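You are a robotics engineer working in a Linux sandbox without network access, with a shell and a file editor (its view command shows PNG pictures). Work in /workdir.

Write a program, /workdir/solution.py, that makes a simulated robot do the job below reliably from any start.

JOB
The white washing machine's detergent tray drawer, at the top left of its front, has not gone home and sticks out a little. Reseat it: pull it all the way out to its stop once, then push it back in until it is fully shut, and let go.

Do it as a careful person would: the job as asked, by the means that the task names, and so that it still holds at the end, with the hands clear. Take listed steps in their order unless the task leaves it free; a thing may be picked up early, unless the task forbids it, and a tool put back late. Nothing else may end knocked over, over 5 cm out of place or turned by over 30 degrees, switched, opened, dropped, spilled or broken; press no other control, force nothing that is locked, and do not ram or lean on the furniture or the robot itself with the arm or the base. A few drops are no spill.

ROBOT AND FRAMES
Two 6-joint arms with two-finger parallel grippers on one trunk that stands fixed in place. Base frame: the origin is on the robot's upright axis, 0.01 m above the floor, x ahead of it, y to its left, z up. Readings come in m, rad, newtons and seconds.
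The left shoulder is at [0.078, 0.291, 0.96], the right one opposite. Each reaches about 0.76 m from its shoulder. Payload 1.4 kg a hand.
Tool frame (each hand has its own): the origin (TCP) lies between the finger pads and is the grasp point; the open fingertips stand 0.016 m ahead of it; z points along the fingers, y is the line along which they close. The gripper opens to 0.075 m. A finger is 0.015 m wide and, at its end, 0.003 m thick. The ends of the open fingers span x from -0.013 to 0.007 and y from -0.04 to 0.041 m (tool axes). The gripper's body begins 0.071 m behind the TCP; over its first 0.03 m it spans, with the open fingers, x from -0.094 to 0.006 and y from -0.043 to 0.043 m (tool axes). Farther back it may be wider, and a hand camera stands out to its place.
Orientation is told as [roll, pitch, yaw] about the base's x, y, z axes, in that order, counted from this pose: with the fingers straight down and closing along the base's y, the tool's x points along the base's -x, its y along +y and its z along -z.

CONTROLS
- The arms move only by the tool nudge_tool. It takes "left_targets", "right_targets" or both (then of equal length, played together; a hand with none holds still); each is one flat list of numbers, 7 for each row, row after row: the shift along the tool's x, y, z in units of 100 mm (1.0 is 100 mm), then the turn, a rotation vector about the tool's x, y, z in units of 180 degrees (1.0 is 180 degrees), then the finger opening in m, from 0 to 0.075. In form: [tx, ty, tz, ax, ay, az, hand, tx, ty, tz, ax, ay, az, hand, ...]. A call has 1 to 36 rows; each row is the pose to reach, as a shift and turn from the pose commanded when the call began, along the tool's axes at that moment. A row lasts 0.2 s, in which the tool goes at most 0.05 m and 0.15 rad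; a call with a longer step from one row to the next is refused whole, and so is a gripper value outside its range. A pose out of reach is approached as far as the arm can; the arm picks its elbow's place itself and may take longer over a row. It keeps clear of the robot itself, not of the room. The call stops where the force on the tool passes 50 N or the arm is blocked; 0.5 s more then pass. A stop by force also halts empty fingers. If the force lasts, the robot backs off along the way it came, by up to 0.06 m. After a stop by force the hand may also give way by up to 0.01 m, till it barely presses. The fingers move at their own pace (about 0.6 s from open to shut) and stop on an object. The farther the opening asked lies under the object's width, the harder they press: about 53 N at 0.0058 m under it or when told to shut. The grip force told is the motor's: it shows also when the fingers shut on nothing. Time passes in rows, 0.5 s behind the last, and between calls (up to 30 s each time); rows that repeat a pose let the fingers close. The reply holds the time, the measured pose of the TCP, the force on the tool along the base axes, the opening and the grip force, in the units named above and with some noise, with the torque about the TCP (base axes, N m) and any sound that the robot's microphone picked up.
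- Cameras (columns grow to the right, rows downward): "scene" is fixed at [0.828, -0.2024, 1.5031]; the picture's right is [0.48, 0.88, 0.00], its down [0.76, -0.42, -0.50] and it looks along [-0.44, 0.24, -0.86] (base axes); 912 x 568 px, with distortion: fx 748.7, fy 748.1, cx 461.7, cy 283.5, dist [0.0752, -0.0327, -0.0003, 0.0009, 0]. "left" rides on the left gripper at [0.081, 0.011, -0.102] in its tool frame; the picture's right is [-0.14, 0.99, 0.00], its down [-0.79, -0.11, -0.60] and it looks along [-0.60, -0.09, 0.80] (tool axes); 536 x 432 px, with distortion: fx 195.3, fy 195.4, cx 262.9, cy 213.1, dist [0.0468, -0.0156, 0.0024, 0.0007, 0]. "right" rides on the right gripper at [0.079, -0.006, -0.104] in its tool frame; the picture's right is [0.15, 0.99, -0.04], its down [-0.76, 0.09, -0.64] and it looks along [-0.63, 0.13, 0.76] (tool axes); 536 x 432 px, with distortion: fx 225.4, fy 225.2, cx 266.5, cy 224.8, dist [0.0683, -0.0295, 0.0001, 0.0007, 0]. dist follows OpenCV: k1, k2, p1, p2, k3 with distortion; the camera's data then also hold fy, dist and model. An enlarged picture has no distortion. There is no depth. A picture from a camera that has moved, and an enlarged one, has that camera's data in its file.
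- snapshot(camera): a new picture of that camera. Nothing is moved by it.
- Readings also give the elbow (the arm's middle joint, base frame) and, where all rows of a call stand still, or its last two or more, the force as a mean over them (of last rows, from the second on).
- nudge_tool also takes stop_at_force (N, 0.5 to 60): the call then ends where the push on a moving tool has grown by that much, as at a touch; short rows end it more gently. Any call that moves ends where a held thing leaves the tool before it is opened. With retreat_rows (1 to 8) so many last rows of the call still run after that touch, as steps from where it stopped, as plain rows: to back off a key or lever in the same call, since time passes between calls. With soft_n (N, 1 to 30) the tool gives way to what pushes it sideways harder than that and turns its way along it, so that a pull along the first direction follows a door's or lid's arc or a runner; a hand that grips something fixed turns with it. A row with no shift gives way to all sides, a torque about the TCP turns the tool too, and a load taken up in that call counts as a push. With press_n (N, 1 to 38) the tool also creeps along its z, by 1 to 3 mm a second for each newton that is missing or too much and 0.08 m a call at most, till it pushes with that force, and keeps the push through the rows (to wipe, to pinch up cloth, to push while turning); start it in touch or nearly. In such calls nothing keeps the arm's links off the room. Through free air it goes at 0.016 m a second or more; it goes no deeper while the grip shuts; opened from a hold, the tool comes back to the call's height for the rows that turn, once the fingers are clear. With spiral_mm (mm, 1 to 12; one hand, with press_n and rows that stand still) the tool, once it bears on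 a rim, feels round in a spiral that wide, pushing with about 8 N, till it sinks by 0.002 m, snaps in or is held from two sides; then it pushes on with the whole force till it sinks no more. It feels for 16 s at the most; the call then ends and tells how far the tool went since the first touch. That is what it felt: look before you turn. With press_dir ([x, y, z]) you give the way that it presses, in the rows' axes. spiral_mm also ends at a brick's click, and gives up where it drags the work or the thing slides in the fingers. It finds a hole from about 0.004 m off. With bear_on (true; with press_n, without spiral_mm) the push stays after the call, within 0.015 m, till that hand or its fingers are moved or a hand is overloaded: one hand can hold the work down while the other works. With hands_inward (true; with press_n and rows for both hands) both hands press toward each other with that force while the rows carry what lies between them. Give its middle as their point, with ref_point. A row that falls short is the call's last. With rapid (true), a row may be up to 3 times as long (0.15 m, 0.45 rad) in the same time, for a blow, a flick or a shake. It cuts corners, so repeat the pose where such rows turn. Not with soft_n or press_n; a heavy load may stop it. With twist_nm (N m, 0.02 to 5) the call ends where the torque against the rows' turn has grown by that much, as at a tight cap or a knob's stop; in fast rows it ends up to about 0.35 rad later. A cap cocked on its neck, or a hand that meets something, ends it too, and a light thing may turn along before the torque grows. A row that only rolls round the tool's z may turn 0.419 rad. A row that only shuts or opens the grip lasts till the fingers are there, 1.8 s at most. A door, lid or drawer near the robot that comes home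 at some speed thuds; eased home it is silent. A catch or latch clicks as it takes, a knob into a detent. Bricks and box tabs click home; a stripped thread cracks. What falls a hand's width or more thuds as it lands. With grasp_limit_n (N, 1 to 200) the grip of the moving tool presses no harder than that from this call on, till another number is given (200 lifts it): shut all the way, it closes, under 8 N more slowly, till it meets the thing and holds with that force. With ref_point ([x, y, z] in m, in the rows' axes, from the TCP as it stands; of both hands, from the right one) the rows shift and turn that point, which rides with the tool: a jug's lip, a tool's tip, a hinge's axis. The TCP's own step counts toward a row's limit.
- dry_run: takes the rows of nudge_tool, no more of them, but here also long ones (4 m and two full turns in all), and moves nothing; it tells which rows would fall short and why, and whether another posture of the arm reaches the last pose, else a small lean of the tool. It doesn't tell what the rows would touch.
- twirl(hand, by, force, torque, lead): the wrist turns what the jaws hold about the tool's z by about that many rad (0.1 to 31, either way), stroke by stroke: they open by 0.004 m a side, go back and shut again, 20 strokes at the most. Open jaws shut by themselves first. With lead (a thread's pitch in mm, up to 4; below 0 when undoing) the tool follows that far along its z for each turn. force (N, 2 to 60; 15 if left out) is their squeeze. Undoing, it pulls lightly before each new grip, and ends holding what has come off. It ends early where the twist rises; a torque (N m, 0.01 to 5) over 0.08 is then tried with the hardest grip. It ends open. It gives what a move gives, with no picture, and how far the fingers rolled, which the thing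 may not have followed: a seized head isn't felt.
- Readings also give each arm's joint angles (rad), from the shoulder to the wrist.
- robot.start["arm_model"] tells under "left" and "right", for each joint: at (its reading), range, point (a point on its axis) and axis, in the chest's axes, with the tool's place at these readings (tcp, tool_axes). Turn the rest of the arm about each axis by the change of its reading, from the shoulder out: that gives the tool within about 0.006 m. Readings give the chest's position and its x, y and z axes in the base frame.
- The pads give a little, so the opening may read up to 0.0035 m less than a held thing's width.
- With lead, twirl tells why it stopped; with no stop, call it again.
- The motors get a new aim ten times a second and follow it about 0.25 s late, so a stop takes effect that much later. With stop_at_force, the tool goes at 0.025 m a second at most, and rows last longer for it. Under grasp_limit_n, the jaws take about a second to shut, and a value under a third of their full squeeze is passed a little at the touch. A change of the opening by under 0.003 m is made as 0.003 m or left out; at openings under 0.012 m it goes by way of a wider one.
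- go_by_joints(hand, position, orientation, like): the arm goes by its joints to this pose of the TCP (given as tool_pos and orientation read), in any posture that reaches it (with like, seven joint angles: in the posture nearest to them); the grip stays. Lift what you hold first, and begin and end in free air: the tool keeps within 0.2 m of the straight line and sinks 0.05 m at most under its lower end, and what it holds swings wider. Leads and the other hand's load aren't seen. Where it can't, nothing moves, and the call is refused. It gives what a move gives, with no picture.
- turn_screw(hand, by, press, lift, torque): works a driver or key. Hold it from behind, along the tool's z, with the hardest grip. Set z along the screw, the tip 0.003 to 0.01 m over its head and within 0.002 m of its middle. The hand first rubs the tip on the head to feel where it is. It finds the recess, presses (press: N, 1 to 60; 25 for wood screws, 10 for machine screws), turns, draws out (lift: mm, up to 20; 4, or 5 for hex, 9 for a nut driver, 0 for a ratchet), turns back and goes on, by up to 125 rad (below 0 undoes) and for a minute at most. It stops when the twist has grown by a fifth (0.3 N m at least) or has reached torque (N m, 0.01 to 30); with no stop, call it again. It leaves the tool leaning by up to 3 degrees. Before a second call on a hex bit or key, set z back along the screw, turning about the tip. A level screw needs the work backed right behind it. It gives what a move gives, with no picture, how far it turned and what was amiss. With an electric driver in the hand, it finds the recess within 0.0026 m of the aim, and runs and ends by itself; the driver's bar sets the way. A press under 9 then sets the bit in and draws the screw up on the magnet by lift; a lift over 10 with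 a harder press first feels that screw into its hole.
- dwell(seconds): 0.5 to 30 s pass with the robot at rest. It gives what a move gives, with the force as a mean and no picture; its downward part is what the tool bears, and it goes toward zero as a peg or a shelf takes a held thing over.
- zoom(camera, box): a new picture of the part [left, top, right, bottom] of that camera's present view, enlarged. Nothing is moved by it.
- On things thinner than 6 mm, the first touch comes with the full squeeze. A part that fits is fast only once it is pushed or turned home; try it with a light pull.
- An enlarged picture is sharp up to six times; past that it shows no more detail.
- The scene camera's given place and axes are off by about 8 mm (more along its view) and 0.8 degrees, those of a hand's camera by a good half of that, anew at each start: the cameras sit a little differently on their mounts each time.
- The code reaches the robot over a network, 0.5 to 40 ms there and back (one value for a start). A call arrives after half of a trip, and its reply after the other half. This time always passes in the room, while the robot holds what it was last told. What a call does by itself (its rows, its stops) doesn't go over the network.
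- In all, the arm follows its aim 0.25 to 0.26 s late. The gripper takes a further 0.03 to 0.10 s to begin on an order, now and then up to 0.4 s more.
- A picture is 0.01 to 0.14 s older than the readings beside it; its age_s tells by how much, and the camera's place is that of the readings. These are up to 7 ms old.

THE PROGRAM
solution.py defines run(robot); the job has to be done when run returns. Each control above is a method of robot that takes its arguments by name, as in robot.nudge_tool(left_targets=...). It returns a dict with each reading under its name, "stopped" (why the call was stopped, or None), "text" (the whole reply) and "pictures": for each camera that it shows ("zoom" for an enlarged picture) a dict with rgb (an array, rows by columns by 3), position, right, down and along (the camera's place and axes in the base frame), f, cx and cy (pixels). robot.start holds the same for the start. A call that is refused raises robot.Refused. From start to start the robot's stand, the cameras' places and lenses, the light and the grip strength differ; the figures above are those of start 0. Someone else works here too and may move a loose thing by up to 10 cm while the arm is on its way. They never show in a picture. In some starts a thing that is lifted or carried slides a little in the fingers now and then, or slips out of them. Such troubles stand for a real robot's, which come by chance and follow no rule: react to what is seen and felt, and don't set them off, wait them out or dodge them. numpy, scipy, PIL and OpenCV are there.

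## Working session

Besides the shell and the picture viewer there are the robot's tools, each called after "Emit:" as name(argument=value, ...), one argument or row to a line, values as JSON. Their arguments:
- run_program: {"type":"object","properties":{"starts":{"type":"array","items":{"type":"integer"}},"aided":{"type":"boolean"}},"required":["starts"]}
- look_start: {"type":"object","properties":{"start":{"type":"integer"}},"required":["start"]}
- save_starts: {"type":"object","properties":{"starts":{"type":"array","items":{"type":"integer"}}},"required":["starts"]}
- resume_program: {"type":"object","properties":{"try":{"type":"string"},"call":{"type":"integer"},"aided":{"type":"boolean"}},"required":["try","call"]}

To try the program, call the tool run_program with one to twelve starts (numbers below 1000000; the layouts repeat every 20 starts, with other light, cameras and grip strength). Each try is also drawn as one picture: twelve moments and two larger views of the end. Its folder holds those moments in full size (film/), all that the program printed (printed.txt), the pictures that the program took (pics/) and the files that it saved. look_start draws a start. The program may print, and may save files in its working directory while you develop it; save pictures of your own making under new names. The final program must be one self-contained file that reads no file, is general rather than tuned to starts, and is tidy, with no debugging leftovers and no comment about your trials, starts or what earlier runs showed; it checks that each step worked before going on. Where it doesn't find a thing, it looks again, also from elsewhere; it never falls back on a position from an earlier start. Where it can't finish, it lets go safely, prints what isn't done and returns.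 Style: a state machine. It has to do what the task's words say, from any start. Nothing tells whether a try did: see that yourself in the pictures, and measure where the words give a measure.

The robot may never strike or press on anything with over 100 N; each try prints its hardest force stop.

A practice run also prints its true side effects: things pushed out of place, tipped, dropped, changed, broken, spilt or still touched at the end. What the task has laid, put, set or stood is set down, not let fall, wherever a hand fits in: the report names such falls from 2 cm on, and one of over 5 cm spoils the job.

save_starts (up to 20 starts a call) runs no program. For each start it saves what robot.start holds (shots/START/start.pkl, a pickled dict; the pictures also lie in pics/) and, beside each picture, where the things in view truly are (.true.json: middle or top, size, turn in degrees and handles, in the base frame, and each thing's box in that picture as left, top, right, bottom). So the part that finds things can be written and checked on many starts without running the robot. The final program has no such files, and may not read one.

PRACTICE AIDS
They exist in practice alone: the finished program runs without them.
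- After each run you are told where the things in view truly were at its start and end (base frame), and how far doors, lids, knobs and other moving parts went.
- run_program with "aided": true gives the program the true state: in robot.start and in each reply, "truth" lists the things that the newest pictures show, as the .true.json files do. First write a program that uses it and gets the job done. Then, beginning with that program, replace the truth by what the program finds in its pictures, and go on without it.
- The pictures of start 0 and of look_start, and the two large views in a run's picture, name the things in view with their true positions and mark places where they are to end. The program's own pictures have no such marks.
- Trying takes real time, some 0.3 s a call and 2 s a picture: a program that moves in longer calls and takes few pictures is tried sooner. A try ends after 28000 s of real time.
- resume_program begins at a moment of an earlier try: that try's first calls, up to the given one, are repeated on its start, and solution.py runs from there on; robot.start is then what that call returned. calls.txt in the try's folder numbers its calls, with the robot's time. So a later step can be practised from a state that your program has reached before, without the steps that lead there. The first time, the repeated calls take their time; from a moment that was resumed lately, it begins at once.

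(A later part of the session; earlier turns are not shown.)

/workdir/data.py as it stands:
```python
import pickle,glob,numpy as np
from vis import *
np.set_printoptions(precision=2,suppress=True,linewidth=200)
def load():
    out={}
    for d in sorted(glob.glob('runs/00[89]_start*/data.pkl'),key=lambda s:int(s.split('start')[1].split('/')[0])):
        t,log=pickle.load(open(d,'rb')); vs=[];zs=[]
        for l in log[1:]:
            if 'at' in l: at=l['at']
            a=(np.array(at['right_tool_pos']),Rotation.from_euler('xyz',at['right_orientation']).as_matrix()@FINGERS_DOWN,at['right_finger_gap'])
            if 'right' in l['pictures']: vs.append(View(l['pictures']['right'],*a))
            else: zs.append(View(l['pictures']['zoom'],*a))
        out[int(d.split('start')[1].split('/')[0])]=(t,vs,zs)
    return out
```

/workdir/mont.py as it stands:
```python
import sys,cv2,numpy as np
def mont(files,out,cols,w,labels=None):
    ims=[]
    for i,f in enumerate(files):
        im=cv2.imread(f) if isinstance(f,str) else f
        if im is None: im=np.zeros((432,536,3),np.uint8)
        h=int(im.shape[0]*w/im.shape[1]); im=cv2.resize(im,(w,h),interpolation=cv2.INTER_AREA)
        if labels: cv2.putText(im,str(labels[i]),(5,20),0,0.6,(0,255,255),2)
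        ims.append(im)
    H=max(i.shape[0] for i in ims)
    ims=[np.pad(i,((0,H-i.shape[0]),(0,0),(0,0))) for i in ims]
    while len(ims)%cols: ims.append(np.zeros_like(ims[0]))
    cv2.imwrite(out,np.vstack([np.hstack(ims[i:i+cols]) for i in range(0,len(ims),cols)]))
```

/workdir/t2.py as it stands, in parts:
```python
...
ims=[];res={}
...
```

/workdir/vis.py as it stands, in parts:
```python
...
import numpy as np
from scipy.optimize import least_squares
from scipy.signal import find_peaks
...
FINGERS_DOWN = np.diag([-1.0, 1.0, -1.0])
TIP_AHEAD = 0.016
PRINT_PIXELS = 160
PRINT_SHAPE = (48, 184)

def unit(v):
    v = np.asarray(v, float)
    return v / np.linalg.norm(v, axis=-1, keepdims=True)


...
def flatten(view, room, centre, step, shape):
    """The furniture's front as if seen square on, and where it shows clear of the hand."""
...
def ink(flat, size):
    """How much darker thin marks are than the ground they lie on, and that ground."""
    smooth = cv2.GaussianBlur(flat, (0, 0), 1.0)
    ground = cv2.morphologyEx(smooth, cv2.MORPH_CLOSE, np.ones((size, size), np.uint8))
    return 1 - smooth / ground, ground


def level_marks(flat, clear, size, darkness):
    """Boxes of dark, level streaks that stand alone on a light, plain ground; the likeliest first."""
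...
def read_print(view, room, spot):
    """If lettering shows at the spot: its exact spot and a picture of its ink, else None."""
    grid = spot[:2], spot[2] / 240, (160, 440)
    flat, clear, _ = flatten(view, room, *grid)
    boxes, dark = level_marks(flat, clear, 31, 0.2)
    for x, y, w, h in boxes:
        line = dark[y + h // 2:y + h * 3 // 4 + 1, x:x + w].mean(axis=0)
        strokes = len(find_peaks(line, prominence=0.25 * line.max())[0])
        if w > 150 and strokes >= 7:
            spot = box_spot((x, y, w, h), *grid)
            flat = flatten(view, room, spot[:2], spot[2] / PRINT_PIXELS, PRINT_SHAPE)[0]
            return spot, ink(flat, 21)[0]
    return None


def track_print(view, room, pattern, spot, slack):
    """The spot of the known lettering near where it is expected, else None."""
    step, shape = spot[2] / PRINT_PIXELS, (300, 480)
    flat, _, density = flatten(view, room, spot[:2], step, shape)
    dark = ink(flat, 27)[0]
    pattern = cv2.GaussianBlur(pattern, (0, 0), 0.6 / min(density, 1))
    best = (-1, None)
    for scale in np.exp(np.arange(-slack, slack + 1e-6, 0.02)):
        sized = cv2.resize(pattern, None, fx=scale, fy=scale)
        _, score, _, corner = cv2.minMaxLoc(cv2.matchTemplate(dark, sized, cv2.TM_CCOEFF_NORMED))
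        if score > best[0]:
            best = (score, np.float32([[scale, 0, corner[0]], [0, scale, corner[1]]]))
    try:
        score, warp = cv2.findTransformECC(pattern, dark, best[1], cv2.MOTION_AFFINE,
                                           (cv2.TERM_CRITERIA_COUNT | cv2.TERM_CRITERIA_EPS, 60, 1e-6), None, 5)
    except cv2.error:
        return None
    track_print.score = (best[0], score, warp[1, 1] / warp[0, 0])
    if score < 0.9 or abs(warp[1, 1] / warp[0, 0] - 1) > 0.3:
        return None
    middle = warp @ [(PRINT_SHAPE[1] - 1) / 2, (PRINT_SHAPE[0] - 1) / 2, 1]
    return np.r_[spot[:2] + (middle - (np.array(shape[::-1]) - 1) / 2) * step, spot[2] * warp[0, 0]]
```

View /workdir/m.png

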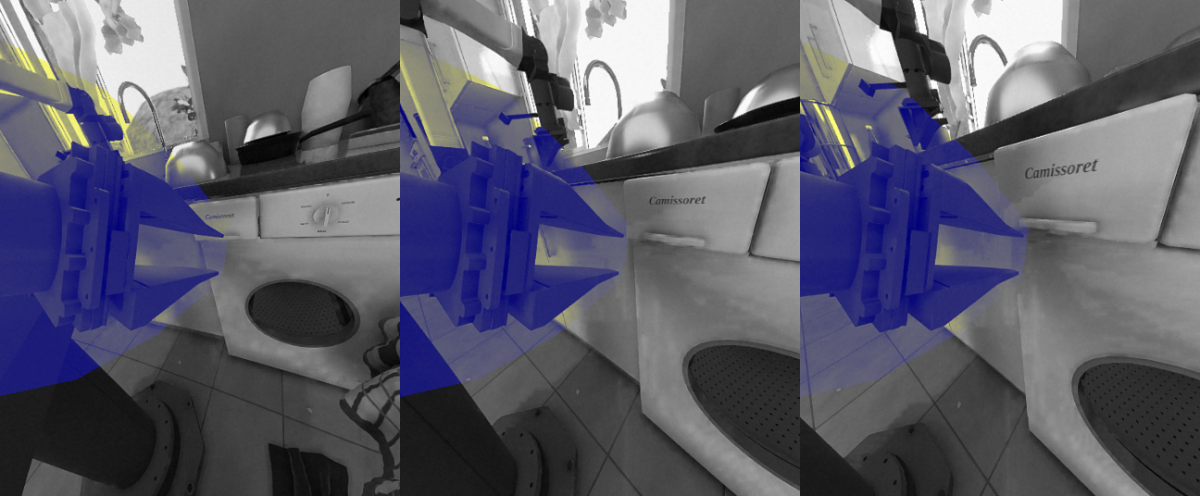

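```bash
cd /workdir; sed -i "s/else (read_print(vs\[3\].*$/else read_print(vs[3],room,print_candidates(vs[3],room)[0])/" t2.py; python3 t2.py 2>&1 | tail -4
```

```text
22 [-0.26  1.04  1.9 ] [-1.55  1.72  1.74] [0, 0, 0, 0] [[], []] [] 0.97 dyaw 0.7 L 87.9 88.0 [ 7.  3. 69.]
27 [ 1.32 -0.27 -1.26] [ 1.42  0.68 -1.18] [0, 0, 0, 3] [[0], [0]] [1, 0, 0] 0.98 dyaw 0.8 L 79.2 79.6 [13.  6. 62.]
36 [ 0.36  2.58 -1.05] [ 0.51  2.75 -1.29] [0, 0, 0, 2] [[0], [0]] [1, 0] 0.98 dyaw 1.3 L 79.2 79.3 [ 8.  8. 65.]
42 [-0.28  0.89  1.9 ] [-1.77  1.65  1.58] [0, 0, 0, 0] [[], []] [] 0.98 dyaw 0.7 L 86.4 86.3 [ 3.  1. 71.]
```

View /workdir/m.png

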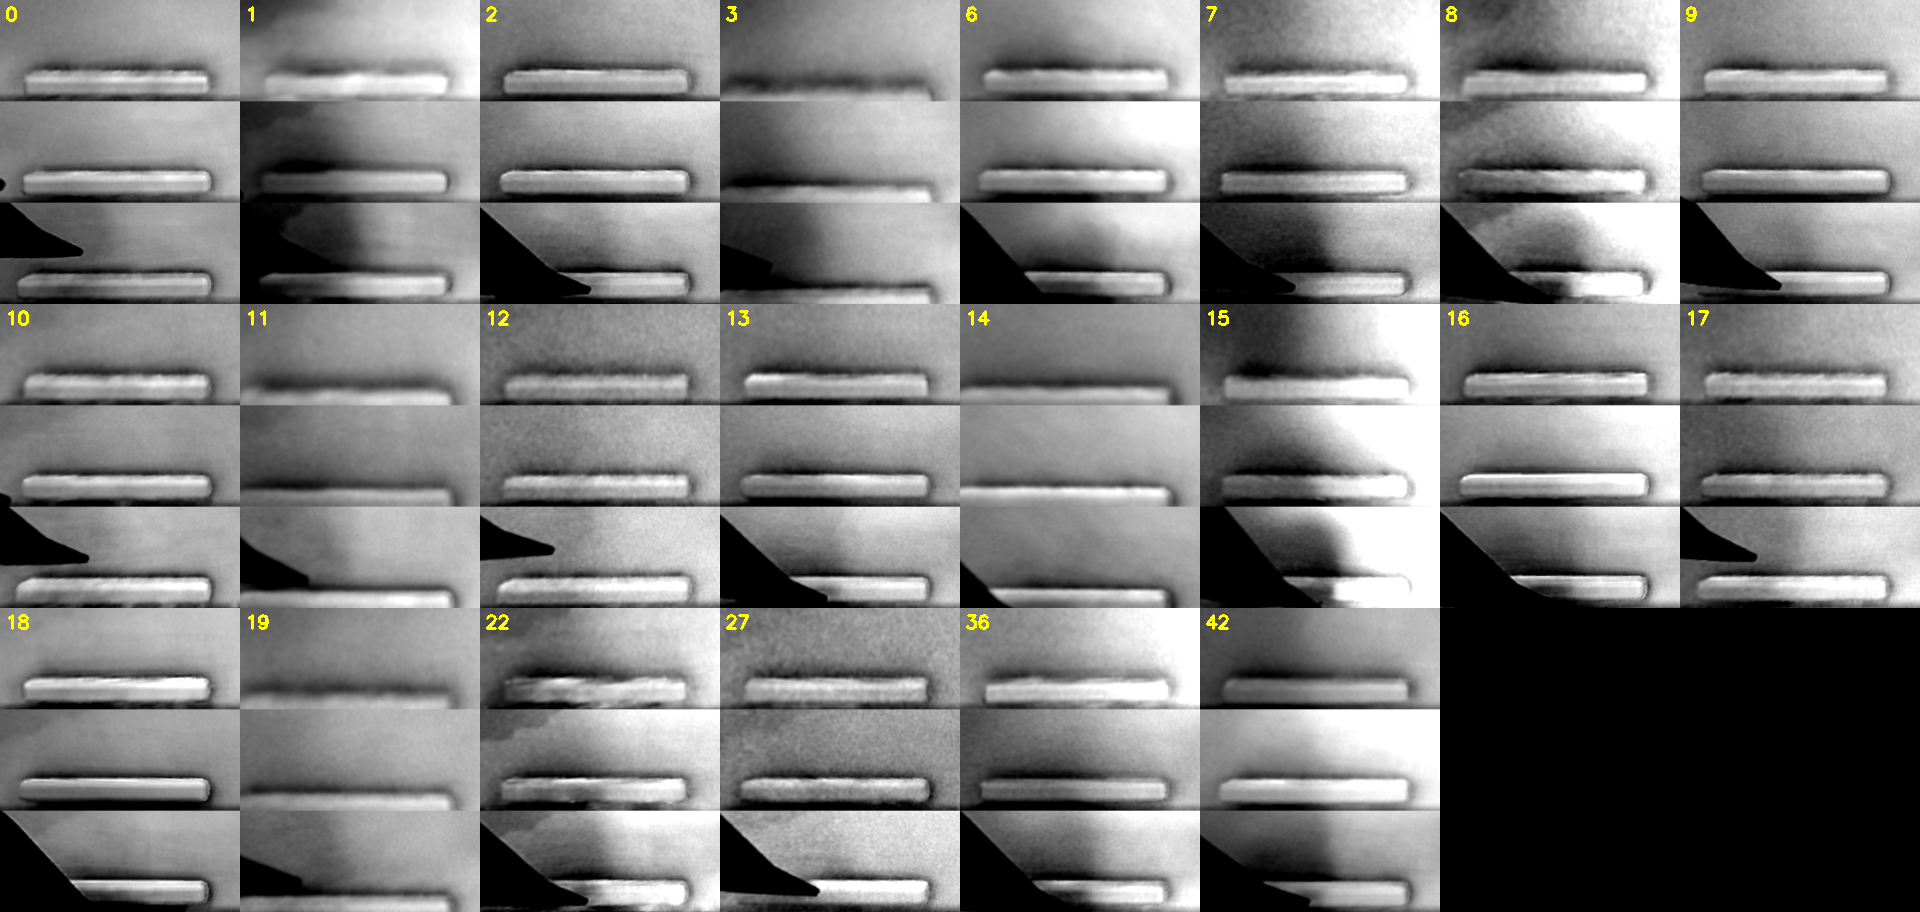

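```bash
cd /workdir; python3 - <<'E'
s=open('vis.py').read()
s=s.replace("""    grid = spot[:2], spot[2] / 240, (160, 440)
    flat, clear, _ = flatten(view, room, *grid)
    boxes, dark = level_marks(flat, clear, 31, 0.2)""","""    grid = spot[:2], spot[2] / 240, (160, 440)
    flat, clear, _ = flatten(view, room, *grid)
    boxes, dark = level_marks(flat, clear, 51, 0.15)""")
s+='''

def find_ridge(view, room, spot, print_length):
    """The grip ridge under the print: the middle of the line where its top meets the front,
    from the print's middle (room axes), and its height. None if no such light bar shows."""
    cell, shape, below = 0.0005, (180, 440), 0.068
    tangent = spot[2] / print_length
    flat, clear, _ = flatten(view, room, spot[:2] + [0, below * tangent], cell * tangent, shape)
    slope = gaussian_filter(np.log(flat), (2, 4), order=(1, 0)) * clear
    columns = np.s_[shape[1] // 2 - 60:shape[1] // 2 + 60]
    profile = slope[:, columns].sum(axis=1) / np.maximum(clear[:, columns].sum(axis=1), 30)
    noise = np.median(np.abs(profile))
    for top in find_peaks(profile[:-30], height=max(0.45 * profile.max(), 4 * noise))[0]:
        bottom = top + 14 + int(np.argmin(profile[top + 14:top + 42]))
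        runs, _ = label(slope[max(top - 2, 0):top + 3].max(axis=0) > 0.35 * profile[top])
        run = np.flatnonzero(runs == 1 + np.argmax(np.bincount(runs)[1:]))
        if profile[bottom] < -0.25 * profile[top] and 0.04 < len(run) * cell < 0.16:
            right = (run.mean() - (shape[1] - 1) / 2) * cell
            down = below + (top - (shape[0] - 1) / 2) * cell
            find_ridge.info = (len(run) * cell * 1e3, profile[top] / noise, profile[top] / profile.max(), profile[bottom] / profile[top])
            return np.array([0, -right, -down]), (bottom - top) * cell
    return None


def find_fingertips(view):
    """Where the point between the fingertips lies from the camera (tool axes), else None."""
    cell, size = 0.0002, 400
    sight = np.array([0, 0, TIP_AHEAD]) - view.eye
    across = np.array([0.0, 1.0, 0.0])
    outward = unit(np.cross(across, sight))
    rows, columns = (np.indices((size, size)) - (size - 1) / 2) * cell
    pixels = view.pixels(sight + rows[..., None] * outward + columns[..., None] * across)
    flat = cv2.remap(view.gray, pixels.astype(np.float32), None, cv2.INTER_LINEAR,
                     borderMode=cv2.BORDER_REPLICATE)
    flat = cv2.GaussianBlur(flat, (0, 0), 1.5)
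    near = np.abs(rows) < 0.018
    finger, ground = np.percentile(flat[near], [2, 60])
    parts, count = label((flat < 0.65 * finger + 0.35 * ground) & near)
    tips = []
    for part in (parts == k for k in range(1, count + 1)):
        if rows[part].min() < -0.017 and part.sum() > 400:
            end = part & (rows > rows[part].max() - 0.0015)
            tips.append((rows[part].max(), columns[end].mean()))
    find_fingertips.info = (flat, parts, tips)
    if len(tips) != 2 or abs(tips[0][0] - tips[1][0]) > 0.002:
        return None
    middle = np.mean(tips, axis=0)
    scale = (view.gap + 0.002) / abs(tips[0][1] - tips[1][1])
    return (sight + middle[0] * outward + middle[1] * across) * scale
'''
s=s.replace("from scipy.optimize","from scipy.ndimage import gaussian_filter, label\nfrom scipy.optimize")
open('vis.py','w').write(s)
E
python3 t2.py | cut -d']' -f1,8- | awk '{print $1,$(NF-5),$(NF-4),$(NF-3)}' | tr '\n' ';'
cat > t4.py <<'E'
from data import *
from mont import mont
res=pickle.load(open('res.pkl','rb'));ims=[]
print()
for k,(t,vs,zs) in load().items():
    room,x,obs=res[k]; o=''
    for v,s in obs[:3]:
        r=find_ridge(v,room,s,x[1]); o+=' %5.1f %5.1f h%4.1f |'%(r[0][1]*1e3,r[0][2]*1e3,r[1]*1e3) if r else ' None |'
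    o+='%.3f'%(r[0][2]/t['shut_open'][1])+str(np.array(find_ridge.info).round(1))
    f=find_fingertips(zs[1]); flat,parts,tips=find_fingertips.info
    print(k,o,None if f is None else ((f+zs[1].eye)*1e3).round(1),'sep-gap %.2f'%((abs(tips[0][1]-tips[1][1])-zs[1].gap)*1e3))
    im=cv2.cvtColor(flat.astype(np.uint8),cv2.COLOR_GRAY2BGR); im[parts>0,2]=200; ims.append(im[100:300])
mont(ims,'m.png',8,200,list(res))
E
python3 t4.py
```

```text
0 L 88.9 88.8;1 L 79.0 79.1;2 87.6 87.7 [;3 L 78.4 78.4;6 86.6 86.5 [;7 L 79.4 79.5;8 85.6 85.6 [;9 L 87.6 87.5;10 88.0 88.0 [;11 85.5 85.7 [;12 79.6 79.7 [;13 L 87.3 87.3;14 L 88.0 88.1;15 L 80.2 80.4;16 L 80.1 80.1;17 L 85.3 85.4;18 86.2 86.0 [;19 L 79.7 79.6;22 88.2 88.3 [;27 L 79.6 79.9;36 79.9 80.0 [;42 86.8 86.7 [;
0    2.3 -60.8 h14.5 |  -0.5 -60.3 h14.0 | -15.2 -60.8 h14.5 |-0.375[75.5 27.3  1.  -0.9] [ 9.5 -2.3  6.4] sep-gap 5.33
1    1.5 -56.3 h10.0 |   2.3 -53.8 h11.0 | -11.5 -54.3 h12.0 |-0.379[68.  10.7  1.  -1.1] [ 3.5 -3.  21.3] sep-gap 1.50
2    2.8 -59.3 h14.5 |  -0.0 -59.3 h13.0 | -15.8 -59.3 h14.0 |-0.373[69.5 23.3  1.  -0.8] [10.9  4.3 14.7] sep-gap 3.72
3    2.3 -57.2 h10.0 |   1.8 -53.8 h12.5 |  -8.5 -54.3 h13.0 |-0.385[73.  15.8  1.  -0.8] [11.3 -2.3  6.4] sep-gap 5.55
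6    4.0 -58.8 h13.0 |   4.0 -58.2 h13.0 | -16.2 -58.2 h13.5 |-0.369[63.5 11.2  1.  -0.8] None sep-gap 15.41
7    2.5 -56.8 h 9.5 |   1.5 -54.3 h11.5 | -17.2 -54.3 h11.5 |-0.379[53.5  7.7  1.  -0.8] None sep-gap -23.33
8    1.2 -59.3 h12.0 |   2.0 -57.8 h13.0 | -15.2 -57.8 h13.5 |-0.370[63.5 12.7  1.  -0.6] None sep-gap -12.41
9    3.0 -59.8 h13.5 |   2.8 -58.8 h14.0 | -16.5 -58.8 h14.0 |-0.369[66.  16.5  1.  -0.6] [11.6 -0.5 11.5] sep-gap 4.50
10    1.5 -60.3 h14.5 |  -1.5 -59.8 h14.0 | -14.2 -60.3 h14.5 |-0.374[76.5 35.8  1.  -0.7] [10.2  2.3  7.6] sep-gap 5.07
11    1.0 -59.3 h13.5 |  -6.8 -58.2 h13.0 | -21.8 -57.8 h14.5 |-0.373[56.5 16.4  1.  -0.8] [5.2 0.6 3. ] sep-gap 5.24
12    1.0 -54.8 h13.5 |   2.0 -54.3 h13.0 |  -7.8 -54.8 h13.5 |-0.380[76.5 26.4  1.  -0.7] [15.1  0.8  4.7] sep-gap 6.45
13    3.5 -59.3 h14.0 |   1.8 -58.8 h13.0 | -17.5 -59.3 h14.0 |-0.375[64.  13.8  1.  -0.7] [ 8.3 -0.3 14.8] sep-gap 3.30
14    2.8 -59.8 h14.0 |   4.0 -58.8 h14.0 | -17.8 -59.3 h13.5 |-0.370[62.5 14.3  1.  -0.9] None sep-gap 8.81
15    2.3 -56.8 h10.0 |   3.5 -54.3 h12.5 | -10.8 -54.3 h12.5 |-0.374[67.5  9.3  1.  -0.9] None sep-gap -1.84
16    1.5 -54.3 h12.0 |  -1.0 -53.3 h13.0 | -15.8 -53.8 h12.0 |-0.373[58.5 18.9  1.  -0.6] None sep-gap 5.12
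17    3.3 -58.2 h13.5 |   3.5 -57.8 h13.0 |  -8.8 -57.8 h13.5 |-0.373[77.5 18.1  1.  -0.8] [ 9.9 -2.2  9.2] sep-gap 4.74
18    1.8 -58.8 h13.5 |  -0.5 -58.2 h13.0 | -18.8 -58.2 h13.5 |-0.373[60.5 21.4  1.  -0.6] None sep-gap 12.43
19    2.0 -55.3 h12.5 |   1.8 -54.3 h12.5 | -12.0 -54.8 h13.0 |-0.378[68.  13.5  1.  -0.8] None sep-gap 0.85
22    2.5 -59.8 h14.5 |   1.5 -59.3 h14.0 | -12.2 -59.3 h14.5 |-0.373[72.5 20.8  1.  -0.5] [12.2  1.6 11.1] sep-gap 4.59
27    1.5 -54.3 h12.5 |   2.8 -53.8 h12.5 | -14.8 -53.8 h12.0 |-0.376[62.5 24.7  1.  -0.6] [ 7.1 -3.7  8.2] sep-gap 4.45
36    2.0 -56.8 h 9.5 |   4.0 -54.3 h12.0 | -15.5 -53.8 h12.0 |-0.373[57.  11.3  1.  -0.6] None sep-gap 3.15
42    3.3 -59.8 h14.5 |   3.0 -58.8 h14.0 | -12.2 -59.3 h14.5 |-0.373[72.5 16.4  1.  -0.7] [13.5  1.   8.1] sep-gap 5.53
```

View /workdir/m.png

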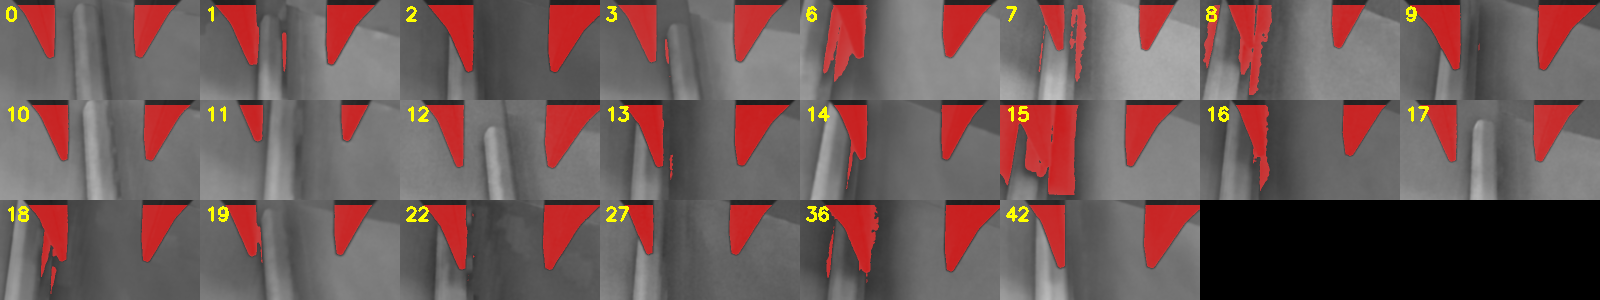

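```bash
cd /workdir; python3 - <<'E'
s=open('vis.py').read()
s=s[:s.index("def find_fingertips")]
s+='''def find_fingertips(view):
    """The point between the fingertips in the tool frame as this camera sees it, else None."""
    cell, size = 0.0002, 400
    sight = np.array([0, 0, TIP_AHEAD]) - view.eye
    across = np.array([0.0, 1.0, 0.0])
    outward = unit(np.cross(across, sight))
    rows, columns = (np.indices((size, size)) - (size - 1) / 2) * cell
    pixels = view.pixels(sight + rows[..., None] * outward + columns[..., None] * across)
    flat = cv2.remap(view.gray, pixels.astype(np.float32), None, cv2.INTER_LINEAR,
                     borderMode=cv2.BORDER_REPLICATE)
    flat = cv2.GaussianBlur(flat, (0, 0), 1.5)
    near = np.abs(rows) < 0.018
    finger, ground = np.percentile(flat[near], [3, 60])
    for share in (0.35, 0.28, 0.22, 0.16, 0.1):
        parts, count = label((flat < finger + share * (ground - finger)) & near)
        tips = []
        for part in (parts == k for k in range(1, count + 1)):
            end = part & (rows > rows[part].max() - 0.0015)
            shank = part & (rows > rows[part].max() - 0.008)
            if rows[part].min() < -0.017 and 20e-6 < shank.sum() * cell ** 2 < 60e-6:
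                tips.append((rows[part].max(), columns[end].mean(), shank.sum()))
        if len(tips) == 2 and abs(tips[0][0] - tips[1][0]) < 0.0015 and 0.8 < tips[0][2] / tips[1][2] < 1.25:
            middle = np.mean(tips, axis=0)
            scale = (view.gap + TIP_THICKNESS) / abs(tips[0][1] - tips[1][1])
            if abs(scale - 1) < 0.12:
                return view.eye + (sight + middle[0] * outward + middle[1] * across) * scale
    return None
'''
s=s.replace("TIP_AHEAD = 0.016\n","TIP_AHEAD = 0.016\nTIP_THICKNESS = 0.004\n")
s=s.replace("""    dark = ink(flat, 27)[0]
""","""    dark, ground = ink(flat, 27)
    level = np.median(ground[shape[0] // 2 - 30:shape[0] // 2 + 30, shape[1] // 2 - 60:shape[1] // 2 + 60])
    light = cv2.erode((ground > 0.45 * level).astype(np.uint8), np.ones((9, 9), np.uint8))
""").replace("60, 1e-6), None, 5)","60, 1e-6), light, 5)")
open('vis.py','w').write(s)
E
python3 t2.py | awk -F'dyaw' '{print substr($1,length($1)-5),$2}' | cut -c1-28 | tr '\n' ';'
cat > t4.py <<'E'
from data import *
print()
for k,(t,vs,zs) in load().items():
    print(k,*[None if f is None else (f*1e3).round(1) for f in map(find_fingertips,[zs[1],vs[2],vs[3],vs[4]])])
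E
python3 t4.py
```

```text
 0.99   0.1 L 88.9 88.8 [11.; 0.98   0.7 L 79.0 79.1 [26.; 0.99   0.8 L 87.6 87.7 [ 8.; 0.97   1.5 L 78.4 78.4 [15.; 0.98   0.2 L 86.6 86.5 [ 2.; 0.97   0.8 L 79.4 79.5 [11.; 0.97   0.6 L 85.6 85.6 [ 7.; 0.99   0.4 L 87.6 87.5 [16.; 0.99   -0.3 L 88.0 88.0 [ 8; 0.98   -0.1 L 85.5 85.7 [ 8; 0.98   1.0 L 79.6 79.7 [ 13; 0.99   -1.0 L 87.3 87.3 [11; 0.99   0.7 L 88.0 88.1 [16.; 0.99   1.9 L 80.2 80.4 [13.; 0.96   1.5 L 80.1 80.1 [-0.; 0.98   0.4 L 85.3 85.4 [20.; 0.98   -0.1 L 86.2 86.0 [ 2; 0.97   0.1 L 79.7 79.6 [11.; 0.97   0.7 L 88.2 88.3 [ 7.; 0.98   0.8 L 79.6 79.9 [13.; 0.98   1.3 L 79.9 80.0 [ 8.; 0.98   0.7 L 86.8 86.7 [ 3.;
0 [ 5.4 -2.1 13.1] [ 5.4 -2.2 12.8] [ 5.2 -2.1 13.4] [ 5.1 -2.2 13.1]
1 [-1.6 -2.6 29.3] [ 0.7 -3.3 25.7] [-0.2 -3.  26.6] [ 0.8 -3.4 25.6]
2 [ 6.5  4.8 21.8] [ 6.8  4.7 21.6] [ 6.   4.9 21.6] [ 6.5  4.7 22.3]
3 [ 7.2 -1.9 13.2] [ 8.2 -2.  11.5] [ 7.4 -2.  13.3] [ 6.  -1.5 14.9]
6 None [ 6.8  1.  10.3] None None
7 [ 0.   1.1 15.8] [ 0.6  0.8 14.7] [ 0.5  0.6 14.7] [ 0.   1.2 16.5]
8 None [ 3.  -3.  10.3] [ 2.  -3.1 10.7] [ 3.  -2.9 10.1]
9 [ 7.6 -0.2 18.5] [ 7.7 -1.  17.4] [ 8.  -1.  17.3] [ 7.6 -0.6 17.9]
10 [ 5.7  2.6 14.6] [ 5.9  2.4 13.6] [ 6.   2.4 13.7] [ 5.9  2.3 14. ]
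11 [0.2 0.8 9.7] [0.9 0.6 8.1] [-0.4  0.4 10.6] [1.3 0.2 7.6]
12 [10.7  1.5 11. ] [10.7  1.7 11.4] [10.8  1.8 10.9] [10.7  1.8 10.5]
13 None [ 4.   0.1 21.1] [ 4.4 -0.1 20.3] [ 5.1 -0.1 20.1]
14 [ 1.4  1.7 20.5] [ 2.7  1.6 18.7] [ 1.8  1.4 19.4] [ 4.   1.2 17.6]
15 None [ 6.9 -4.3 17.5] None None
16 [ 4.6  1.8 13.7] [ 5.3  1.5 12.3] [ 4.9  1.2 12.6] [ 5.3  1.4 12.6]
17 [ 5.4 -1.8 16.1] [ 6.5 -1.3 14.7] [ 6.1 -1.6 15.4] [ 5.5 -1.1 16. ]
18 [ 4.   1.8 17.9] [ 5.1  1.6 16.9] [ 4.6  1.8 17. ] [ 4.8  1.7 16.8]
19 [ 3.2 -1.6 14.8] [ 4.1 -1.8 13.3] [ 3.4 -1.9 14.3] [ 4.4 -2.  13.5]
22 [ 7.7  2.1 18.3] [ 8.5  1.7 16.7] [10.6  0.9 14.1] [ 7.7  1.7 18.2]
27 [ 2.2 -3.2 15.2] [ 3.1 -3.2 14.8] [ 3.3 -3.3 13.7] [ 2.8 -3.4 15.8]
36 [ 5.5  3.6 23.5] [ 5.5  2.5 22.5] [ 6.1  2.8 22.7] [ 5.8  2.6 22.6]
42 None [10.2  1.4 13.3] None [ 9.7  1.4 13.9]
```

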